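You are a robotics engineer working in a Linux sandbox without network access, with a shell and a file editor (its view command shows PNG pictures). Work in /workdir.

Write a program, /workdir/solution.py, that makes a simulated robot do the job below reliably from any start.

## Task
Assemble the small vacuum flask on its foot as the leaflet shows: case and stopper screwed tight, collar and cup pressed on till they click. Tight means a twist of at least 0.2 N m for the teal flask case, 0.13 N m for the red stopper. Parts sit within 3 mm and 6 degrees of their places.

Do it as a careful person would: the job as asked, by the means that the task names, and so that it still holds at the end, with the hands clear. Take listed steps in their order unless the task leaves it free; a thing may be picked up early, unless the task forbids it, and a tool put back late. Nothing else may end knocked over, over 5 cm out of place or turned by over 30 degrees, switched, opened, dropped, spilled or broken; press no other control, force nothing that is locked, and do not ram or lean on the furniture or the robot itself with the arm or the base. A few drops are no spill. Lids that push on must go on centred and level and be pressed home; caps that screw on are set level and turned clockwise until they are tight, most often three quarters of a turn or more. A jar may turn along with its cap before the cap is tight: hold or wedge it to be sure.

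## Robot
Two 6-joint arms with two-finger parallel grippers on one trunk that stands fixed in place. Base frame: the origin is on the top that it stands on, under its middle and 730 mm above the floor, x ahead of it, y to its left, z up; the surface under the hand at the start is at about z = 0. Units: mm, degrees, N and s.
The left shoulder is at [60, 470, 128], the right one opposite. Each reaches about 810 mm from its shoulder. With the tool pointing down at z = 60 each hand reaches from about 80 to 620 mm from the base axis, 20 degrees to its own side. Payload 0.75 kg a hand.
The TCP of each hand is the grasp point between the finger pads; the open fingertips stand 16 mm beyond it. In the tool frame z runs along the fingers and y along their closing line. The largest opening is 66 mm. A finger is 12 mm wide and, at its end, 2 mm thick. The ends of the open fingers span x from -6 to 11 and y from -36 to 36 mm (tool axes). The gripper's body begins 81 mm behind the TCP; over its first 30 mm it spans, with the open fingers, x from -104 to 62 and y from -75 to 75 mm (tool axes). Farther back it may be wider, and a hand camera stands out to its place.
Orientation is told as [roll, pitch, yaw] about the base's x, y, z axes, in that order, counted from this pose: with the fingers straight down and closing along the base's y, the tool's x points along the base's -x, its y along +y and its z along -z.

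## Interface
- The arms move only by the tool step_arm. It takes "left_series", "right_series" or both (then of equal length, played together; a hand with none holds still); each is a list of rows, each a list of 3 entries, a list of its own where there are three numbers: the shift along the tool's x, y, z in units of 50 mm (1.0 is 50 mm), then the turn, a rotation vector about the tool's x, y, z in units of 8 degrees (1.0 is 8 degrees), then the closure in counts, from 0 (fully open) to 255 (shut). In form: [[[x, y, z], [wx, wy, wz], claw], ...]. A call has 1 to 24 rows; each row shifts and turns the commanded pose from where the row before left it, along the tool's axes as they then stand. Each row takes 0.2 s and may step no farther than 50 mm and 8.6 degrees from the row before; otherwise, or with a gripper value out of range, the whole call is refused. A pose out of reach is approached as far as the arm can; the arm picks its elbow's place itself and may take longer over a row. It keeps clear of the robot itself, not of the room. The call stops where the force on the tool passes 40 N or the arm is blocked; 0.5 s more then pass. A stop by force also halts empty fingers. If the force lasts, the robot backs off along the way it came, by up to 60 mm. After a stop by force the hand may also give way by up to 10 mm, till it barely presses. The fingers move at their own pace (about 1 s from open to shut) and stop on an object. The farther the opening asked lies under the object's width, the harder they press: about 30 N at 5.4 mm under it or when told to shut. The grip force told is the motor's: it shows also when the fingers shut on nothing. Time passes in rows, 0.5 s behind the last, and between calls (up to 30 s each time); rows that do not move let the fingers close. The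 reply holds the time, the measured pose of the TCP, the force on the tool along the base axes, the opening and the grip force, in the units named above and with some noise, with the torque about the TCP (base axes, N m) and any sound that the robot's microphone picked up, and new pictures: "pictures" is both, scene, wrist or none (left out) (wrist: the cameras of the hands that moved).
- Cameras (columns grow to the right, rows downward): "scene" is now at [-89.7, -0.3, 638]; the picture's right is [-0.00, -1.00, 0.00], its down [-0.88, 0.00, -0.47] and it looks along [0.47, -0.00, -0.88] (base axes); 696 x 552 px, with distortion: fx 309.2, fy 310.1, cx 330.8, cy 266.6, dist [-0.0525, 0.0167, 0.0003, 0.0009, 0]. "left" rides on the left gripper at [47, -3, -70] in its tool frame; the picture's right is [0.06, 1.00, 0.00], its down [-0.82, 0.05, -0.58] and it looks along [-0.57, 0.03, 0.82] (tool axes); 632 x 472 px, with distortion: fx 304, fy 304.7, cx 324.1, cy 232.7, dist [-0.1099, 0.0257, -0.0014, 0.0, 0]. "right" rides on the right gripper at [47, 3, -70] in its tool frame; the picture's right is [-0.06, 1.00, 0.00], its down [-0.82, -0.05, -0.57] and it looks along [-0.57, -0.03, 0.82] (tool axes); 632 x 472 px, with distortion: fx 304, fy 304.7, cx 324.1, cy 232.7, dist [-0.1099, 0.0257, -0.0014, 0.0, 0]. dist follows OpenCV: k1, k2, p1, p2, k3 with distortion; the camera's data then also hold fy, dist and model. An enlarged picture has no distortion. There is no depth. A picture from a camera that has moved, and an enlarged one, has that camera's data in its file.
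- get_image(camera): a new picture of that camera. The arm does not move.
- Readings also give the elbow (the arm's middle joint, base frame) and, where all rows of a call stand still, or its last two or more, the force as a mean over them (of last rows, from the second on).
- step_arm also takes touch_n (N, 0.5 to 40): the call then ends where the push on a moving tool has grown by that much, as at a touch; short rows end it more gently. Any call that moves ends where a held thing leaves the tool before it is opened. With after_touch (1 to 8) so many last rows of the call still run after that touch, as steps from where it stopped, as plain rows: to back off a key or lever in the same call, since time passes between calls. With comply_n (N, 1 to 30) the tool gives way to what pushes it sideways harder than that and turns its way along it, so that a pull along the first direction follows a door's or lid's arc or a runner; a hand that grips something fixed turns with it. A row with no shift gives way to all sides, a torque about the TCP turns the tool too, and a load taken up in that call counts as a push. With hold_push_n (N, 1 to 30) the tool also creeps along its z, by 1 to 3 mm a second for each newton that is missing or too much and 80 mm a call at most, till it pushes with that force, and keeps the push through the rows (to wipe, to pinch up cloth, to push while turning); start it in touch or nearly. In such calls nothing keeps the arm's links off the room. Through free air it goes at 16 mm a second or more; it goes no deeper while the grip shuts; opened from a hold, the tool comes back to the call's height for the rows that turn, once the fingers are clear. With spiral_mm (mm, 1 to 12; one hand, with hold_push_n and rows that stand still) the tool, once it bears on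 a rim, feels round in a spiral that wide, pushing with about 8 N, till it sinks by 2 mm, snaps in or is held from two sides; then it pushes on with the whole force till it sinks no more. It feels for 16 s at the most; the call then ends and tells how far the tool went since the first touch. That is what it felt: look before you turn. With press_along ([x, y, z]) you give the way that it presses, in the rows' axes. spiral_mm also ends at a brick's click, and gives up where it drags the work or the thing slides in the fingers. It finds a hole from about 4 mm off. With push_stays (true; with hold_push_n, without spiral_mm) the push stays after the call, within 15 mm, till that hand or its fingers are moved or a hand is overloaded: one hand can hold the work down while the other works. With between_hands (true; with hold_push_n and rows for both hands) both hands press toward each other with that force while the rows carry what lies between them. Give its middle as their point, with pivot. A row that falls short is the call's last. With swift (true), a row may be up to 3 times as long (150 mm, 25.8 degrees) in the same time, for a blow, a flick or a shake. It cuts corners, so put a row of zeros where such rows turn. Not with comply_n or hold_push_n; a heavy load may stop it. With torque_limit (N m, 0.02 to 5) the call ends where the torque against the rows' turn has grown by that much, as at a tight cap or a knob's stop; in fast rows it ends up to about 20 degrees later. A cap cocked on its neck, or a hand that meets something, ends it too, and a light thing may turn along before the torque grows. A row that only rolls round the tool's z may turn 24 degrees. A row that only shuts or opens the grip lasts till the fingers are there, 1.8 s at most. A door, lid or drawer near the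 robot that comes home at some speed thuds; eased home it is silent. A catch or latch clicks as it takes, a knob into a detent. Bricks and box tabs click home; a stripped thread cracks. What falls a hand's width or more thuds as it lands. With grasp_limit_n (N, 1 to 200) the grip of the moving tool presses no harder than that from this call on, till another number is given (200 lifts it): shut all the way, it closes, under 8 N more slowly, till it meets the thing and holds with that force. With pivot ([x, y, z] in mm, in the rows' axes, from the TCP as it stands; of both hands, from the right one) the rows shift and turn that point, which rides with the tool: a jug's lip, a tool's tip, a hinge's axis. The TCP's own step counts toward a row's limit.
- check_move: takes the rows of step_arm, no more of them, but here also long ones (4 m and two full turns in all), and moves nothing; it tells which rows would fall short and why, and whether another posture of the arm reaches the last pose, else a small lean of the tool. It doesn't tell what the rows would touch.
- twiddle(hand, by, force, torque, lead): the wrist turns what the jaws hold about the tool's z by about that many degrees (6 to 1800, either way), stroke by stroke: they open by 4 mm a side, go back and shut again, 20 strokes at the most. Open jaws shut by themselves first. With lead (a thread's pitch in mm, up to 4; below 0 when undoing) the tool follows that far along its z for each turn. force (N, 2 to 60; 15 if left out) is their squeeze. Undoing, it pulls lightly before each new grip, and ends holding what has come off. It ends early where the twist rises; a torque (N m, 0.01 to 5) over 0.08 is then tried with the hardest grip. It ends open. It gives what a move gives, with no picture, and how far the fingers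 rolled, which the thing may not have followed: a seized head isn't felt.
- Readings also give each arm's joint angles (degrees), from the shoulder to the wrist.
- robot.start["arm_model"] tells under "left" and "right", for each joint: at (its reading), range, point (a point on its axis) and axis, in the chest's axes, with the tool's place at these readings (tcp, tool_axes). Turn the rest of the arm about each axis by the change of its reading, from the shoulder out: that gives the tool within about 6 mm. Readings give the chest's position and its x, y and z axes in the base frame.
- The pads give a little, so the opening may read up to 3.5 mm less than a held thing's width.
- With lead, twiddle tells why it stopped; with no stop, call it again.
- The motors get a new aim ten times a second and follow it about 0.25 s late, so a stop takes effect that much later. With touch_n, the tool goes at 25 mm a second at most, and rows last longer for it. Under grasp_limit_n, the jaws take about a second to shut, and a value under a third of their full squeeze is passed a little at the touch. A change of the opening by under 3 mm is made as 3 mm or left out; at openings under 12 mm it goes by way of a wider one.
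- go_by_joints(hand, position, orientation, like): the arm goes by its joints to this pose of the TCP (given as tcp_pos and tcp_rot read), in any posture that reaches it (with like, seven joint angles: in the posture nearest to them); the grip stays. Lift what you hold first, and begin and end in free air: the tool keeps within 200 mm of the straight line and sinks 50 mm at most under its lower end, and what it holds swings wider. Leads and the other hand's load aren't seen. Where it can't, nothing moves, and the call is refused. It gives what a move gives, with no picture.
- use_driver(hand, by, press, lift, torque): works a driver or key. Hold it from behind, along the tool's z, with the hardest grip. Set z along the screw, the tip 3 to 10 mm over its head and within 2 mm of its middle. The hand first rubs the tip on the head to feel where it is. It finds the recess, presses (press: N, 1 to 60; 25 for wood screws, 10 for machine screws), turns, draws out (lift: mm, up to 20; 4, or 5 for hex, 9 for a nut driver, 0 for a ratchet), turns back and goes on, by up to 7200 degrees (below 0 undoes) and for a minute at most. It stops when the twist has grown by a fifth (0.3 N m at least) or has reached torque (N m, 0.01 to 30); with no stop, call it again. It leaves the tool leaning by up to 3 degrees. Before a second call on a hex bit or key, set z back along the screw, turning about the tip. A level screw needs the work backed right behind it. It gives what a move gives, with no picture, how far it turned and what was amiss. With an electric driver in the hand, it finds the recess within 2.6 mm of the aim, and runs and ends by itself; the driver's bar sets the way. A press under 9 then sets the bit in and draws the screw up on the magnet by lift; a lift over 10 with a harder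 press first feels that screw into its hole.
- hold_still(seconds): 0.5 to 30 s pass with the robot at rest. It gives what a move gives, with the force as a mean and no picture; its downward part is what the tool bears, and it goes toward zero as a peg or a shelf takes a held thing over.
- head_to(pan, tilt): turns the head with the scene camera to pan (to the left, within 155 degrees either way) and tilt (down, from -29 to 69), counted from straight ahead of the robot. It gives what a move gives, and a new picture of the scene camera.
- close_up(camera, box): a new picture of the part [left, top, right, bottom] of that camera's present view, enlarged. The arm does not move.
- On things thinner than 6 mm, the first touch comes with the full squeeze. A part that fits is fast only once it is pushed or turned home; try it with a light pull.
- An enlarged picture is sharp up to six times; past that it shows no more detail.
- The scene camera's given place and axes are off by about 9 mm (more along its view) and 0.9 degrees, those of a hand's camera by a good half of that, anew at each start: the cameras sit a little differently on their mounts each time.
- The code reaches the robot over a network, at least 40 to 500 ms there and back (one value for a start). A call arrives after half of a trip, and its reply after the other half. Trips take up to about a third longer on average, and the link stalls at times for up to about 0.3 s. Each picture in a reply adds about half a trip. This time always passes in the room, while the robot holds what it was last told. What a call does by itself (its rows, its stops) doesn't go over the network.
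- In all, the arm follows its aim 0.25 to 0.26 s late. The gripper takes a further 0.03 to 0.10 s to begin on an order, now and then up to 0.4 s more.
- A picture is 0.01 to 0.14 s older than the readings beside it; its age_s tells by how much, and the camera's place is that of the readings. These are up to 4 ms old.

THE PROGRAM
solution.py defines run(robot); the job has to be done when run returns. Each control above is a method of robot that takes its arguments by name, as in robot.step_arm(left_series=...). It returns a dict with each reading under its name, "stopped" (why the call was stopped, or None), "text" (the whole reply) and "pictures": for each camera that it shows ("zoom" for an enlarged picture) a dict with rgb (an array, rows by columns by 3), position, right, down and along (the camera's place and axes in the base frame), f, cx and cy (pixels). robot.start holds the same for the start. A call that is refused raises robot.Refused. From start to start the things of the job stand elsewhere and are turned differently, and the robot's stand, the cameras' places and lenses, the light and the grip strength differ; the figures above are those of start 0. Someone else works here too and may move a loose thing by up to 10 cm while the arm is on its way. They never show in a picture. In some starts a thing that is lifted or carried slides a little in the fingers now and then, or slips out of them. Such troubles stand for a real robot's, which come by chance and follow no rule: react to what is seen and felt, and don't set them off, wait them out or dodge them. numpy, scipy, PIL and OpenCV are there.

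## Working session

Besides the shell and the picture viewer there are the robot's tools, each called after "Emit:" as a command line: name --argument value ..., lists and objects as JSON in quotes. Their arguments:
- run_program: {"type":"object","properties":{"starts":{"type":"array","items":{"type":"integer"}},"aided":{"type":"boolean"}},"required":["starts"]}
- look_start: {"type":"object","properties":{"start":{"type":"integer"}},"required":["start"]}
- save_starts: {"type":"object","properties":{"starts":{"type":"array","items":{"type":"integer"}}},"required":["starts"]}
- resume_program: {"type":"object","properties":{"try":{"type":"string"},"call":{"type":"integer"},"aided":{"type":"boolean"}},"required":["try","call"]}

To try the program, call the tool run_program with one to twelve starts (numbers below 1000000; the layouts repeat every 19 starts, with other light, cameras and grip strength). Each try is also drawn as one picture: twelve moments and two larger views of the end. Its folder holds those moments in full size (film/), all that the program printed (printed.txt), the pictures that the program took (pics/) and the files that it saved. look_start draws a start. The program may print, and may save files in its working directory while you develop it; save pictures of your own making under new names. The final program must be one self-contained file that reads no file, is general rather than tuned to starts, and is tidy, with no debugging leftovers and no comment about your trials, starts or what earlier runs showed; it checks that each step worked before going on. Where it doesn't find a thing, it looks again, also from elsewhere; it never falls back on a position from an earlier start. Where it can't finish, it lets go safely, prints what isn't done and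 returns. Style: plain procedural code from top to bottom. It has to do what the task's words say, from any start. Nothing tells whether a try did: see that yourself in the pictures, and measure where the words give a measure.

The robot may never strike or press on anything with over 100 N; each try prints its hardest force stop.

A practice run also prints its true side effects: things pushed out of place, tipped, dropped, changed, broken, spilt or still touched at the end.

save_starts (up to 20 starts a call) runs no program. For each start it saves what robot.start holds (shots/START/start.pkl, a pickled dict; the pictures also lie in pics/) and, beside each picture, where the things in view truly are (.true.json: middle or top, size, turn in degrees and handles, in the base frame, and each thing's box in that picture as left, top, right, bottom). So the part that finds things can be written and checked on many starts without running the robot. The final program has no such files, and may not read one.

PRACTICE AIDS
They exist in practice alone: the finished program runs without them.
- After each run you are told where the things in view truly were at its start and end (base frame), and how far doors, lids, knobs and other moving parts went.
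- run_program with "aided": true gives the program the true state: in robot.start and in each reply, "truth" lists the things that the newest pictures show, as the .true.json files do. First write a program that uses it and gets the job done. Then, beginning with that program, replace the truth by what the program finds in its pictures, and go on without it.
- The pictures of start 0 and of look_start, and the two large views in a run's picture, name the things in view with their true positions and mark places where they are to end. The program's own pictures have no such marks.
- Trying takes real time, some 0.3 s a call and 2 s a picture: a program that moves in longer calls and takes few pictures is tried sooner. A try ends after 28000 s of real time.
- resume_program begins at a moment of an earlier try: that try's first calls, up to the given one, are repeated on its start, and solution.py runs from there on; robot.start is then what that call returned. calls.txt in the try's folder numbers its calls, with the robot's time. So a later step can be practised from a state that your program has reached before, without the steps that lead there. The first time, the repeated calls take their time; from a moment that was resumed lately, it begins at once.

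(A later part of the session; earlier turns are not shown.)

```bash
cd /workdir; cat src/10_geometry.py src/20_estimate.py src/50_motion.py
```

```text
"""Assemble the small vacuum flask on its foot.

Everything is measured by matching the outlines of known shapes to the edges in the
pictures. One Kalman filter holds the poses of the parts, the places of the cameras and
the errors of both arms, so every picture also refines the calibration.

Units are mm and degrees. A pose is a 4 x 4 matrix in the base frame. A part's own frame
has its origin in the middle of its lower end and z along its axis, as it sits in the flask.
"""
import warnings
from contextlib import suppress
from copy import copy, deepcopy
from functools import lru_cache
from itertools import chain, islice, product
from types import SimpleNamespace

import cv2
import numpy as np
from numpy.linalg import inv, norm
from scipy.optimize import minimize
from scipy.sparse.csgraph import dijkstra
from scipy.spatial.transform import Rotation

HANDS = ("left", "right")
PARTS = ("cushion", "liner", "ring", "seal", "case", "collar", "stopper", "cup")
SOFT = ("cushion", "seal")
LONG = ("liner", "case")

# Sections (radius, height) of the round things, counter-clockwise.
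PROFILE = {
    "foot": [(0, 5), (33.5, 5), (33.5, 17.2), (24.95, 17.2), (24.95, 26.6), (21.85, 26.6),
             (20.6, 25.3), (20.6, 16.5), (0, 16.5)],
    "stand": [(0, 0), (31, 0), (31, 42), (24.5, 42), (24.5, 15), (0, 15)],
    "cushion": [(6.9, 0), (18.5, 0), (20, 1.5), (20, 18), (19, 19), (11, 19), (6.9, 15)],
    "liner": [(0, 0), (2.3, 0), (5, 6), (5.8, 13.5), (17, 13.5), (21.3, 16.5), (23.5, 22),
              (23.5, 117), (22, 120.3), (15.6, 128), (14.6, 130.5), (14.6, 151), (12, 151),
              (12, 130), (0, 130)],
    "ring": [(21, 0), (25.5, 0), (25.5, 9), (23, 13), (15.55, 13), (15.55, 5.1)],
    "seal": [(15.7, 0), (19, 0), (19, 10), (18, 11), (11.5, 11), (11.5, 8.3), (15.7, 8.3)],
    "case": [(27, 0), (29.5, 0), (29.5, 147), (28.5, 148), (26, 148), (26, 157.2), (22.45, 161),
             (22.45, 176), (18.5, 176), (17, 174.6), (17, 157), (24, 146), (27, 144)],
    "collar": [(12.9, 0), (16.05, 0), (16.05, 11), (23, 11), (24.5, 21), (14.9, 21),
               (12.9, 19)],
    "stopper": [(0, 0), (12, 0), (12, 13), (18.5, 13), (18.5, 28), (17.5, 29), (0, 29)],
    "cup": [(27, 0), (29.5, 0), (29.5, 41.5), (24.4, 58), (0, 58), (0, 55), (22, 55), (27, 41)],
}
RADIUS = {name: max(r for r, z in section) for name, section in PROFILE.items()}
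HEIGHT = {name: max(z for r, z in section) for name, section in PROFILE.items()}

# The tilts at which a thing can rest on the table; at the first it is laid out.
RESTS = {"foot": (0,), "stand": (0,), "cushion": (0, 180, 90), "liner": (90, 180),
         "ring": (0, 180, 90), "seal": (0, 180, 90), "case": (90, 0, 180),
         "collar": (0, 180, 57.7, 85), "stopper": (0, 180, 63.4, 90), "cup": (0, 180, 90, 105)}

# For each part: what it goes on, its height over the table when it is home, and how much
# higher it is when it rests there loosely and when the two first meet.
SEAT = {"cushion": ("foot", 17.3, 0, 9.3), "liner": ("cushion", 23, 0, 13.5),
        "ring": ("liner", 145.5, 0, 28.5), "seal": ("liner", 166.3, 0, 8),
        "case": ("foot", 18, 8, 160), "collar": ("case", 183, 1.3, 11),
        "stopper": ("collar", 189.5, 10, 14.5), "cup": ("collar", 166, 1.5, 53)}

# The plate under the foot and its four clamps, as (low corner, high corner).
PLATE = np.array([[(-50, -55, 0), (50, 55, 5)],
                  [(33.2, -12, 5), (44, 12, 14.2)], [(-44, -12, 5), (-33.2, 12, 14.2)],
                  [(-12, 33.2, 5), (12, 44, 14.2)], [(-12, -44, 5), (12, -33.2, 14.2)]])
# The next workplace on the table, which is not ours to touch, as boxes from the foot.
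NEXT_DOOR = np.array([[(-100, 570, 0), (220, 1000, 60)], [(220, 560, 0), (500, 1000, 270)]])


# ---------------------------------------------------------------- poses

def frame(place=(0, 0, 0), turn=(0, 0, 0)):
    """The pose with this position and rotation vector."""
    pose = np.eye(4)
    pose[:3, :3] = cv2.Rodrigues(np.radians(np.array(turn, float)))[0]
    pose[:3, 3] = place
    return pose


def nudged(pose, step):
    """The pose after a shift and a turn along its own axes."""
    return pose @ frame(step[:3], step[3:])


def gap(start, end):
    """The shift and turn, along the first pose's axes, that lead to the second."""
    step = inv(start) @ end
    return np.r_[step[:3, 3], Rotation.from_matrix(step[:3, :3]).as_rotvec(degrees=True)]


def apply(pose, points):
    return np.asarray(points, float) @ pose[:3, :3].T + pose[:3, 3]


def box_corners(box):
    return list(product(*box.T))


def lifted(pose, height):
    return frame((0, 0, height)) @ pose


def spun(pose, turn):
    return pose @ frame(turn=(0, 0, turn))


def angle(a, b):
    return np.degrees(np.arccos(np.clip(np.dot(a, b) / (norm(a) * norm(b)), -1, 1)))


def tilt_of(pose):
    return angle(pose[:3, 2], (0, 0, 1))


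# ---------------------------------------------------------------- the arms

SHOULDER = {"left": np.array([60.0, 470, 128]), "right": np.array([60.0, -470, 128])}
JOINT_SIGN = {"left": np.array([-1, 1, 1, -1, 1, -1]), "right": np.ones(6)}
JOINT_AXIS = np.eye(3)[[2, 1, 1, 0, 1, 0]]
JOINT_STEP = np.array([(0, 0, 0), (0, 0, 0), (59.55, 0, 300), (300, 0, 0), (0, 0, 0), (0, 0, 0)])
# The camera's post with its socket, and the arms' sockets, as (one end, other end, radius).
TRUNK = [((0, 0, 0), (0, 0, 10), 58), ((0, 0, 10), (0, 0, 55), 45),
         ((0, 0, 55), (-120, 0, 450), 24),
         ((60, 470, 0), (60, 470, 15), 115), ((60, -470, 0), (60, -470, 15), 115),
         ((60, 470, 15), (60, 470, 150), 75), ((60, -470, 15), (60, -470, 150), 75)]
REACH = 597
FLANGE = frame((199.8, 0, 0), (0, 90, 0))
DOWN = frame(turn=(0, 180, 0))

# A finger's cross-sections (z, least x, most x, thickness), and the gripper's body as boxes.
FINGER = np.array([(16.5, -1, 8.5, 2), (6, -5.5, 10.5, 8), (-12, -12, 13, 16), (-45, -20, 20, 26),
                   (-81, -25, 25, 32)])
PALM = np.array([[(-35, -75, -111), (35, 75, -81)], [(-104, -35, -140), (0, 35, -85)],
                 [(-40, -35, -200), (40, 35, -111)], [(35, -25, -105), (62, 25, -65)]])

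# Midway between the fingertips.
PAD = np.array([3.3, 0, 16])

# The joint ranges in use. They keep the elbows off the trunk and the room beside the table,
# and bent: an elbow that is stretched straight can swing through and jam at its stop.
JOINT_LOW = np.array([-40, -28, 27, -150, 12, -171])
JOINT_HIGH = np.array([75.5, 66, 170, 150, 122, 171])


def link_poses(hand, joints):
    """The poses of the six joints and of the tool."""
    pose, poses = frame(SHOULDER[hand]), []
    turns = JOINT_SIGN[hand] * joints - [0, 0, 90, 0, 0, 0]
    for step, axis, turn in zip(JOINT_STEP, JOINT_AXIS, turns):
        pose = pose @ frame(step, axis * turn)
        poses.append(pose)
    return poses + [pose @ FLANGE]


def joints_for(hand, tool):
    """The joint angles that put the tool there; the arm stretches toward what is too far."""
    wrist = tool[:3, 3] - FLANGE[0, 3] * tool[:3, 2] - SHOULDER[hand]
    upper, fore, far = norm(JOINT_STEP[2]), JOINT_STEP[3, 0], norm(wrist)
    at_shoulder, at_elbow = np.degrees(np.arccos(np.clip(
        [(upper ** 2 + far ** 2 - fore ** 2) / (2 * upper * far),
         (upper ** 2 + fore ** 2 - far ** 2) / (2 * upper * fore)], -1, 1)))
    crank = angle(JOINT_STEP[2], (0, 0, 1))
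    waist = np.degrees(np.arctan2(wrist[1], wrist[0]))
    shoulder = angle(wrist, (0, 0, 1)) - at_shoulder - crank
    elbow = 180 - at_elbow + crank
    forearm = frame(turn=(0, 0, waist)) @ frame(turn=(0, shoulder + elbow - 90, 0))
    rest = forearm[:3, :3].T @ tool[:3, :3] @ FLANGE[:3, :3].T
    roll, bend, spin = np.degrees([np.arctan2(rest[1, 0], -rest[2, 0]),
                                   np.arccos(np.clip(rest[0, 0], -1, 1)),
                                   np.arctan2(rest[0, 1], rest[0, 2])])
    return JOINT_SIGN[hand] * np.array([waist, shoulder, elbow, roll, bend, spin])


def backed(hand, tool, distance):
    """The tool drawn back along its fingers, leaning toward the shoulder if out of reach."""
    tool = tool @ frame((0, 0, -distance))
    for _ in range(12):
        shoulder = apply(inv(tool), SHOULDER[hand])
        if norm(shoulder + [0, 0, FLANGE[0, 3]]) < REACH:
            break
        tool = tool @ frame(turn=np.cross(shoulder, (0, 0, 1)) / norm(shoulder[:2]))
    return tool


def joint_loads(hand, joints):
    """The pull of gravity on each joint, in units of roughly the forearm's."""
    poses = link_poses(hand, joints)
    masses = ((2, 0.3, poses[2][:3, 3]), (3, 0.7, poses[3][:3, 3]),
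              (6, 0.5, apply(poses[6], (-20, 0, 0))))
    loads = np.zeros(6)
    for j in range(6):
        axis = poses[j][:3, :3] @ JOINT_AXIS[j] * JOINT_SIGN[hand][j]
        arm = sum(mass * (place - poses[j][:3, 3]) for link, mass, place in masses if link > j)
        loads[j] = (axis[1] * arm[0] - axis[0] * arm[1]) / 300
    return loads


def joint_errors(hand, joints, errors):
    """How far the true joint angles lie from those read: offsets, flex and a local rest."""
    return errors[:6] + errors[6:12] * joint_loads(hand, joints) + errors[12:]


def hand_boxes(opening):
    """The gripper as boxes in the tool frame: eight for the fingers, then its body."""
    fingers = []
    for (far, *_), (near, x0, x1, thick) in zip(FINGER, FINGER[1:]):
        fingers += [[(x0, opening / 2, near), (x1, opening / 2 + thick, far)],
                    [(x0, -opening / 2 - thick, near), (x1, -opening / 2, far)]]
    return np.r_[fingers, PALM]


def leaning(tilt, heading=0):
    """A tool pointing down, then tilted toward the heading; above 0 its camera goes under."""
    return frame(turn=(0, 0, heading)) @ frame(turn=(0, -tilt, 0)) @ DOWN


# ---------------------------------------------------------------- the estimate

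ARM_ERRORS = np.r_[np.zeros(6), 0, 0.45, -0.6, 2.5, 2, 0, np.zeros(6)]
ARM_DOUBT = np.r_[2, 2, 2, 4, 2, 2, 0, 0.3, 0.5, 1.2, 1, 0, 0.04, 0.04, 0.05, 0.12, 0.1, 0.1]


def new_job(robot):
    """All that is known: readings, poses with their parents, and their joint covariance."""
    job = SimpleNamespace(
        robot=robot, slot={}, pose={}, parent={}, tool={}, joints={}, opening={}, aim={},
        claw={hand: 0 for hand in HANDS}, errors={hand: ARM_ERRORS.copy() for hand in HANDS},
        lens={}, tiles=[], leaflet=None, calibrated=[], done=[], last={}, upset={}, failed=[],
        grasp=None, held_width=0, clicks=0)
    size = 0
    for name in HANDS + ("left camera", "right camera", "scene camera", *PROFILE):
        count = len(ARM_ERRORS) if name in HANDS else 6
        job.slot[name] = np.arange(size, size + count)
        size += count
    job.cover = np.zeros((size, size))
    take_readings(job, robot.start)
    for hand in HANDS:
        doubt_arm(job, hand)
        mount = inv(job.tool[hand]) @ camera_pose(robot.start["pictures"][hand])
        put(job, hand + " camera", hand, mount, [4.5, 4.5, 4.5, 0.6, 0.6, 0.6])
        job.aim[hand] = None
    return job


def doubt_arm(job, hand):
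    """Take an arm's errors to be as uncertain as before any picture."""
    job.cover[job.slot[hand]] = job.cover[:, job.slot[hand]] = 0
    job.cover[job.slot[hand], job.slot[hand]] = ARM_DOUBT ** 2


def imagined(job):
    """A copy of what is known, to try something out on."""
    return SimpleNamespace(**{key: value if key in ("robot", "reply", "lens") else deepcopy(value)
                              for key, value in vars(job).items()})


def camera_pose(picture):
    pose = frame(picture["position"])
    axes = np.column_stack([picture["right"], picture["down"], picture["along"]])
    pose[:3, :3] = Rotation.from_matrix(axes).as_matrix()
    return pose


def take_readings(job, reply):
    """Note where the arms are; their local errors are forgotten as far as they have moved."""
    for hand in HANDS:
        tool = frame(reply[hand + "_tcp_pos"])
        turn = Rotation.from_euler("xyz", reply[hand + "_tcp_rot"], degrees=True)
        tool[:3, :3] = turn.as_matrix() @ DOWN[:3, :3]
        joints = joints_for(hand, tool)
        keep = np.exp(-(norm(joints - job.joints.get(hand, joints)) / 50) ** 1.5)
        local = job.slot[hand][12:]
        job.errors[hand][12:] *= keep
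        job.cover[local] *= keep
        job.cover[:, local] *= keep
        job.cover[local, local] += (1 - keep ** 2) * ARM_DOUBT[12:] ** 2
        job.tool[hand], job.joints[hand] = tool, joints
        job.opening[hand] = reply[hand + "_opening"]
    job.reply = reply


def put(job, name, parent, pose, doubt):
    """Believe that a thing is at this pose on its parent, give or take the doubt."""
    job.pose[name], job.parent[name] = pose, parent
    job.cover[job.slot[name]] = job.cover[:, job.slot[name]] = 0
    loosen(job, name, doubt)


def last_place(job, name):
    return middle(name, where(job, name)) if name in job.pose else job.last.get(name)


def forget(job, name):
    job.last[name] = last_place(job, name)
    del job.pose[name], job.parent[name]


def lose(job, part):
    """Note that a part may now lie anywhere and any way up, and how its axis last stood."""
    job.upset[part] = where(job, part)[:3, 2]
    forget(job, part)
    if part in job.done:
        job.done.remove(part)


def load_of(job, hand):
    return next((part for part in PARTS if job.parent.get(part) == hand), None)


def loosen(job, name, doubt):
    """Allow for shifts and turns of this size.

    A part in a hand moves about the pads, a loose one about its middle along the table's
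    axes, and anything else about its own origin.
    """
    pose = about = job.pose[name]
    if name in PROFILE and job.parent[name] in HANDS:
        about = frame(PAD / 2)
    elif name in PROFILE and job.parent[name] is None:
        about = frame(middle(name, pose))
    between = inv(pose) @ about
    turn, root = between[:3, :3], np.zeros((6, 6))
    root[:3, :3] = root[3:, 3:] = turn
    root[:3, 3:] = np.radians(np.cross(between[:3, 3], turn.T).T)
    job.cover[np.ix_(job.slot[name], job.slot[name])] += root * np.square(doubt) @ root.T


def middle(name, pose):
    return apply(pose, (0, 0, HEIGHT[name] / 2))


def upright(name, pose):
    """The pose of a thing that stands straight, with its top in the same place."""
    return frame(apply(pose, (0, 0, HEIGHT[name])) - [0, 0, HEIGHT[name]])


def tool_at(job, hand, joints, change=0):
    """The true pose of the tool when the joints read so."""
    return link_poses(hand, joints + joint_errors(hand, joints, job.errors[hand] + change))[6]


def reading_for(job, hand, tool):
    """What the joints have to read for the tool to be truly there."""
    joints = joints_for(hand, tool)
    return joints - joint_errors(hand, joints, job.errors[hand])


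def where(job, name, change=None):
    """A thing's pose in the base frame, optionally after a change of the estimate."""
    if name is None:
        return np.eye(4)
    own = np.zeros(len(job.slot[name])) if change is None else change[job.slot[name]]
    if name in HANDS:
        return tool_at(job, name, job.joints[name], own)
    return where(job, job.parent[name], change) @ nudged(job.pose[name], own)


def relation(job, viewer, name):
    """A thing's pose as seen from another, and how that depends on the estimate."""
    pose = inv(where(job, viewer)) @ where(job, name)
    slope = np.zeros((6, len(job.cover)))
    for link in (viewer, name):
        while link is not None:
            for i in job.slot[link]:
                if job.cover[i, i] > 0:
                    change = np.zeros(len(job.cover))
                    change[i] = 0.01
                    moved = inv(where(job, viewer, change)) @ where(job, name, change)
                    slope[:, i] = gap(pose, moved) / 0.01
            link = job.parent.get(link)
    return pose, slope


def seat_of(job, part):
    """Where a part belongs: upright, and centred on what it goes on."""
    under, home, _, _ = SEAT[part]
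    x, y, _ = apply(where(job, under), (0, 0, HEIGHT[under]))
    return frame((x, y, home))


def stacked(job):
    """The parts that are on the stack, whether made fast or not, from the top down."""
    return [part for part in PARTS[::-1] if job.parent.get(part) in ("foot", *PARTS)]


def put_in_seat(job, part, height):
    under = SEAT[part][0]
    pose = inv(where(job, under)) @ lifted(seat_of(job, part), height)
    put(job, part, under, pose, [0.7, 0.7, 1, 1, 1, 0.1])


def absorb(job, fit):
    """Correct the whole estimate by what the match of one outline has shown."""
    before = fit.slope @ job.cover @ fit.slope.T + fit.shape_doubt
    after = inv(inv(before) + fit.weight)
    gain = job.cover @ fit.slope.T @ inv(before)
    change = gain @ after @ fit.pull
    job.cover -= gain @ (before - after) @ gain.T
    job.cover = (job.cover + job.cover.T) / 2
    for hand in HANDS:
        job.errors[hand] += change[job.slot[hand]]
    for name in job.pose:
        job.pose[name] = nudged(job.pose[name], change[job.slot[name]])


# ---------------------------------------------------------------- moving

def require(condition, trouble):
    """Break off the present attempt where something has not worked."""
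    if not condition:
        raise RuntimeError(trouble)


def act(job, control, **arguments):
    """Call one of the robot's controls, take in its readings and see that nothing was lost."""
    reply = getattr(job.robot, control)(**arguments)
    take_readings(job, reply)
    heard = reply.get("heard") or ""
    job.clicks += heard.count("snap") - heard.count("pop")
    for hand in HANDS:
        part = load_of(job, hand)
        shut = job.opening[hand] < job.held_width - 5
        if part and (shut or "left the tool" in str(reply["stopped"])):
            lose(job, part)
            job.aim[hand] = None
            raise RuntimeError(f"the {part} slipped out of the fingers")
    return reply


def photograph(job, hand):
    still = {hand + "_series": [[[0, 0, 0], [0, 0, 0], job.claw[hand]]]}
    reply = act(job, "step_arm", pictures="wrist", **still)
    return prepared(reply["pictures"][hand], hand + " camera")


def enlarged(job, camera, box):
    return job.robot.close_up(camera=camera, box=[int(edge) for edge in box])["pictures"]["zoom"]


def joint_lag(hand, joints):
    """How far the joints sag from their aim, and how far friction holds them to either side."""
    loads = joint_loads(hand, joints)
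    return (loads * [0, 0.63, 0.35, 0.5, 0.5, 0],
            np.array([0.13, 0.05, 0.05, 0.2, 0.22, 0.22]) + abs(loads) * [0, 0.42, 0.33, 0, 0, 0])


def take_aim(job, hand):
    """Give the arm a known aim again, just where it stands; fold it if the elbow swung through."""
    joints = job.joints[hand] - joint_lag(hand, job.joints[hand])[0]
    if job.reply[hand + "_joint angles"][3] < angle(JOINT_STEP[2], (0, 0, 1)):
        joints[1:3] = -15, 100
    tool = link_poses(hand, joints)[6]
    with warnings.catch_warnings():
        warnings.simplefilter("ignore")
        turn = Rotation.from_matrix((tool @ inv(DOWN))[:3, :3]).as_euler("xyz", degrees=True)
    act(job, "go_by_joints", hand=hand, position=tool[:3, 3].tolist(), orientation=turn.tolist(),
        like=np.insert(joints, 2, 0).tolist())
    job.aim[hand] = tool


def send_rows(job, hand, steps, **options):
    """Send shifts and turns of the aim."""
    for first in range(0, len(steps), 24):
        chunk = steps[first:first + 24]
        rows = [[(step[:3] / 50).tolist(), (step[3:] / 8).tolist(), job.claw[hand]]
                for step in chunk]
        reply = act(job, "step_arm", **{hand + "_series": rows}, **options)
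        feeling = "hold_push_n" in options or "torque_limit" in options
        if reply["stopped"] or feeling:
            job.aim[hand] = None
        require(feeling or not reply["stopped"], f"the {hand} arm was stopped: {reply['stopped']}")
        if job.aim[hand] is not None:
            for step in chunk:
                job.aim[hand] = nudged(job.aim[hand], step)


def follow(job, hand, path):
    """Lead the joints through these readings, aiming off by their sag and friction."""
    joints = job.joints[hand]
    sag, friction = joint_lag(hand, joints)
    aim = job.aim[hand]
    if aim is None:
        aim = link_poses(hand, joints - sag)[6]
    ahead = joints_for(hand, aim) - joints + sag
    pull = np.clip(ahead / friction, -1, 1)
    rest = ahead - pull * friction
    steps = []
    for target in path:
        pull = np.clip(pull + (target - joints) / 0.15, -1, 1)
        rest = rest * np.exp(-norm(target - joints) / 40)
        joints = target
        sag, friction = joint_lag(hand, joints)
        new_aim = link_poses(hand, joints - sag + pull * friction + rest)[6]
        whole = gap(aim, new_aim)
        count = int(max(norm(whole[:3]) / 40, norm(whole[3:]) / 8.3)) + 1
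        between = [nudged(aim, whole * k / count) for k in range(count + 1)]
        steps += [gap(a, b) for a, b in zip(between, between[1:])]
        aim = new_aim
    send_rows(job, hand, steps)


def slide_to(job, hand, goal, pace=10):
    """Move the tool in a straight line, by so many mm a row."""
    start = where(job, hand)
    whole = gap(start, goal)
    count = int(max(norm(whole[:3]) / pace, norm(whole[3:]) / 6)) + 1
    follow(job, hand, [reading_for(job, hand, nudged(start, whole * (k + 1) / count))
                       for k in range(count)])


def settle(job, hand, goal, point=(0, 0, 0), within=1.5):
    """Bring the tool to a pose, till a point that rides with it is there, or till it bears."""
    for _ in range(6):
        slide_to(job, hand, goal)
        miss = apply(goal, point) - apply(where(job, hand), point)
        if norm(miss) < within or miss[2] < 0 and push(job, hand) > 7:
            break


def centre(job, hand, point, target, within):
    """Bring a point of the tool over a target by the wrist alone, whose joints stick least."""
    for _ in range(12):
        joints, place = job.joints[hand], apply(where(job, hand), point)
        miss = (target - place)[:2]
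        wrist = np.eye(6)[3:]
        slope = [apply(tool_at(job, hand, joints + turn), point) - place for turn in wrist]
        slope = np.array(slope)[:, :2]
        turns = slope @ np.linalg.solve(slope.T @ slope + np.eye(2), miss)
        if norm(turns @ slope) < 0.92 * within or bears(job, hand):
            break
        follow(job, hand, [joints + turns @ wrist])


def push(job, hand):
    """How hard the tool is pushed upward."""
    return job.reply[hand + "_ft_force"][2]


def bears(job, hand):
    """Whether the force on the tool is more than the joints' friction can feign."""
    return push(job, hand) > 9 or norm(job.reply[hand + "_ft_force"]) > 14


def sink(job, hand, depth):
    """Move straight down from where the tool is, so that no joint turns back."""
    slide_to(job, hand, lifted(where(job, hand), -depth), 6)


def descend(job, hand, point, target, within, guided=-np.inf):
    """Lower a point of the tool onto a target, or till it bears.

    It is kept over the target down to the height from which something else guides it.
    """

    def height():
        return apply(where(job, hand), point)[2]

    stalls = 0
    for _ in range(30):
        if height() < target[2] + 0.7 or stalls == 2 or bears(job, hand):
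            break
        if not stalls and height() > guided:
            centre(job, hand, point, target, within)
        before, left = height(), height() - target[2]
        sink(job, hand, np.clip(left / 4, np.clip(left, 1.5, 3), 12))
        stalls = stalls + 1 if before - height() < 1 and push(job, hand) > 2.5 else 0


def close_in(job, hand, tool):
    """Bring the open fingers exactly to a pose. The last way is downward, so no joint sticks."""
    settle(job, hand, lifted(tool, 4.5), PAD, 2.5)
    descend(job, hand, PAD, apply(tool, PAD), 1.2)
    centre(job, hand, PAD, apply(tool, PAD), 1)
    if push(job, hand) > 5:
        # Fingertips that rest on something would not close freely.
        take_aim(job, hand)
        slide_to(job, hand, lifted(where(job, hand), 1.5))
        centre(job, hand, PAD, apply(tool, PAD), 1.5)


def joint_path(hand, start, goal, pace):
    """Evenly spaced joint readings from one posture to another."""
    tools = [link_poses(hand, joints)[6] for joints in np.linspace(start, goal, 7)]
    steps = [gap(a, b) for a, b in zip(tools, tools[1:])]
    count = int(6 * max(max(norm(s[:3]) / pace, norm(s[3:]) / 7.5) for s in steps)) + 1
    return list(np.linspace(start, goal, count + 1)[1:])


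def set_jaws(job, hand, opening, **options):
    job.claw[hand] = int(np.clip(255 * (1 - opening / 66), 0, 255))
    send_rows(job, hand, [np.zeros(6)] * 2, **options)
```

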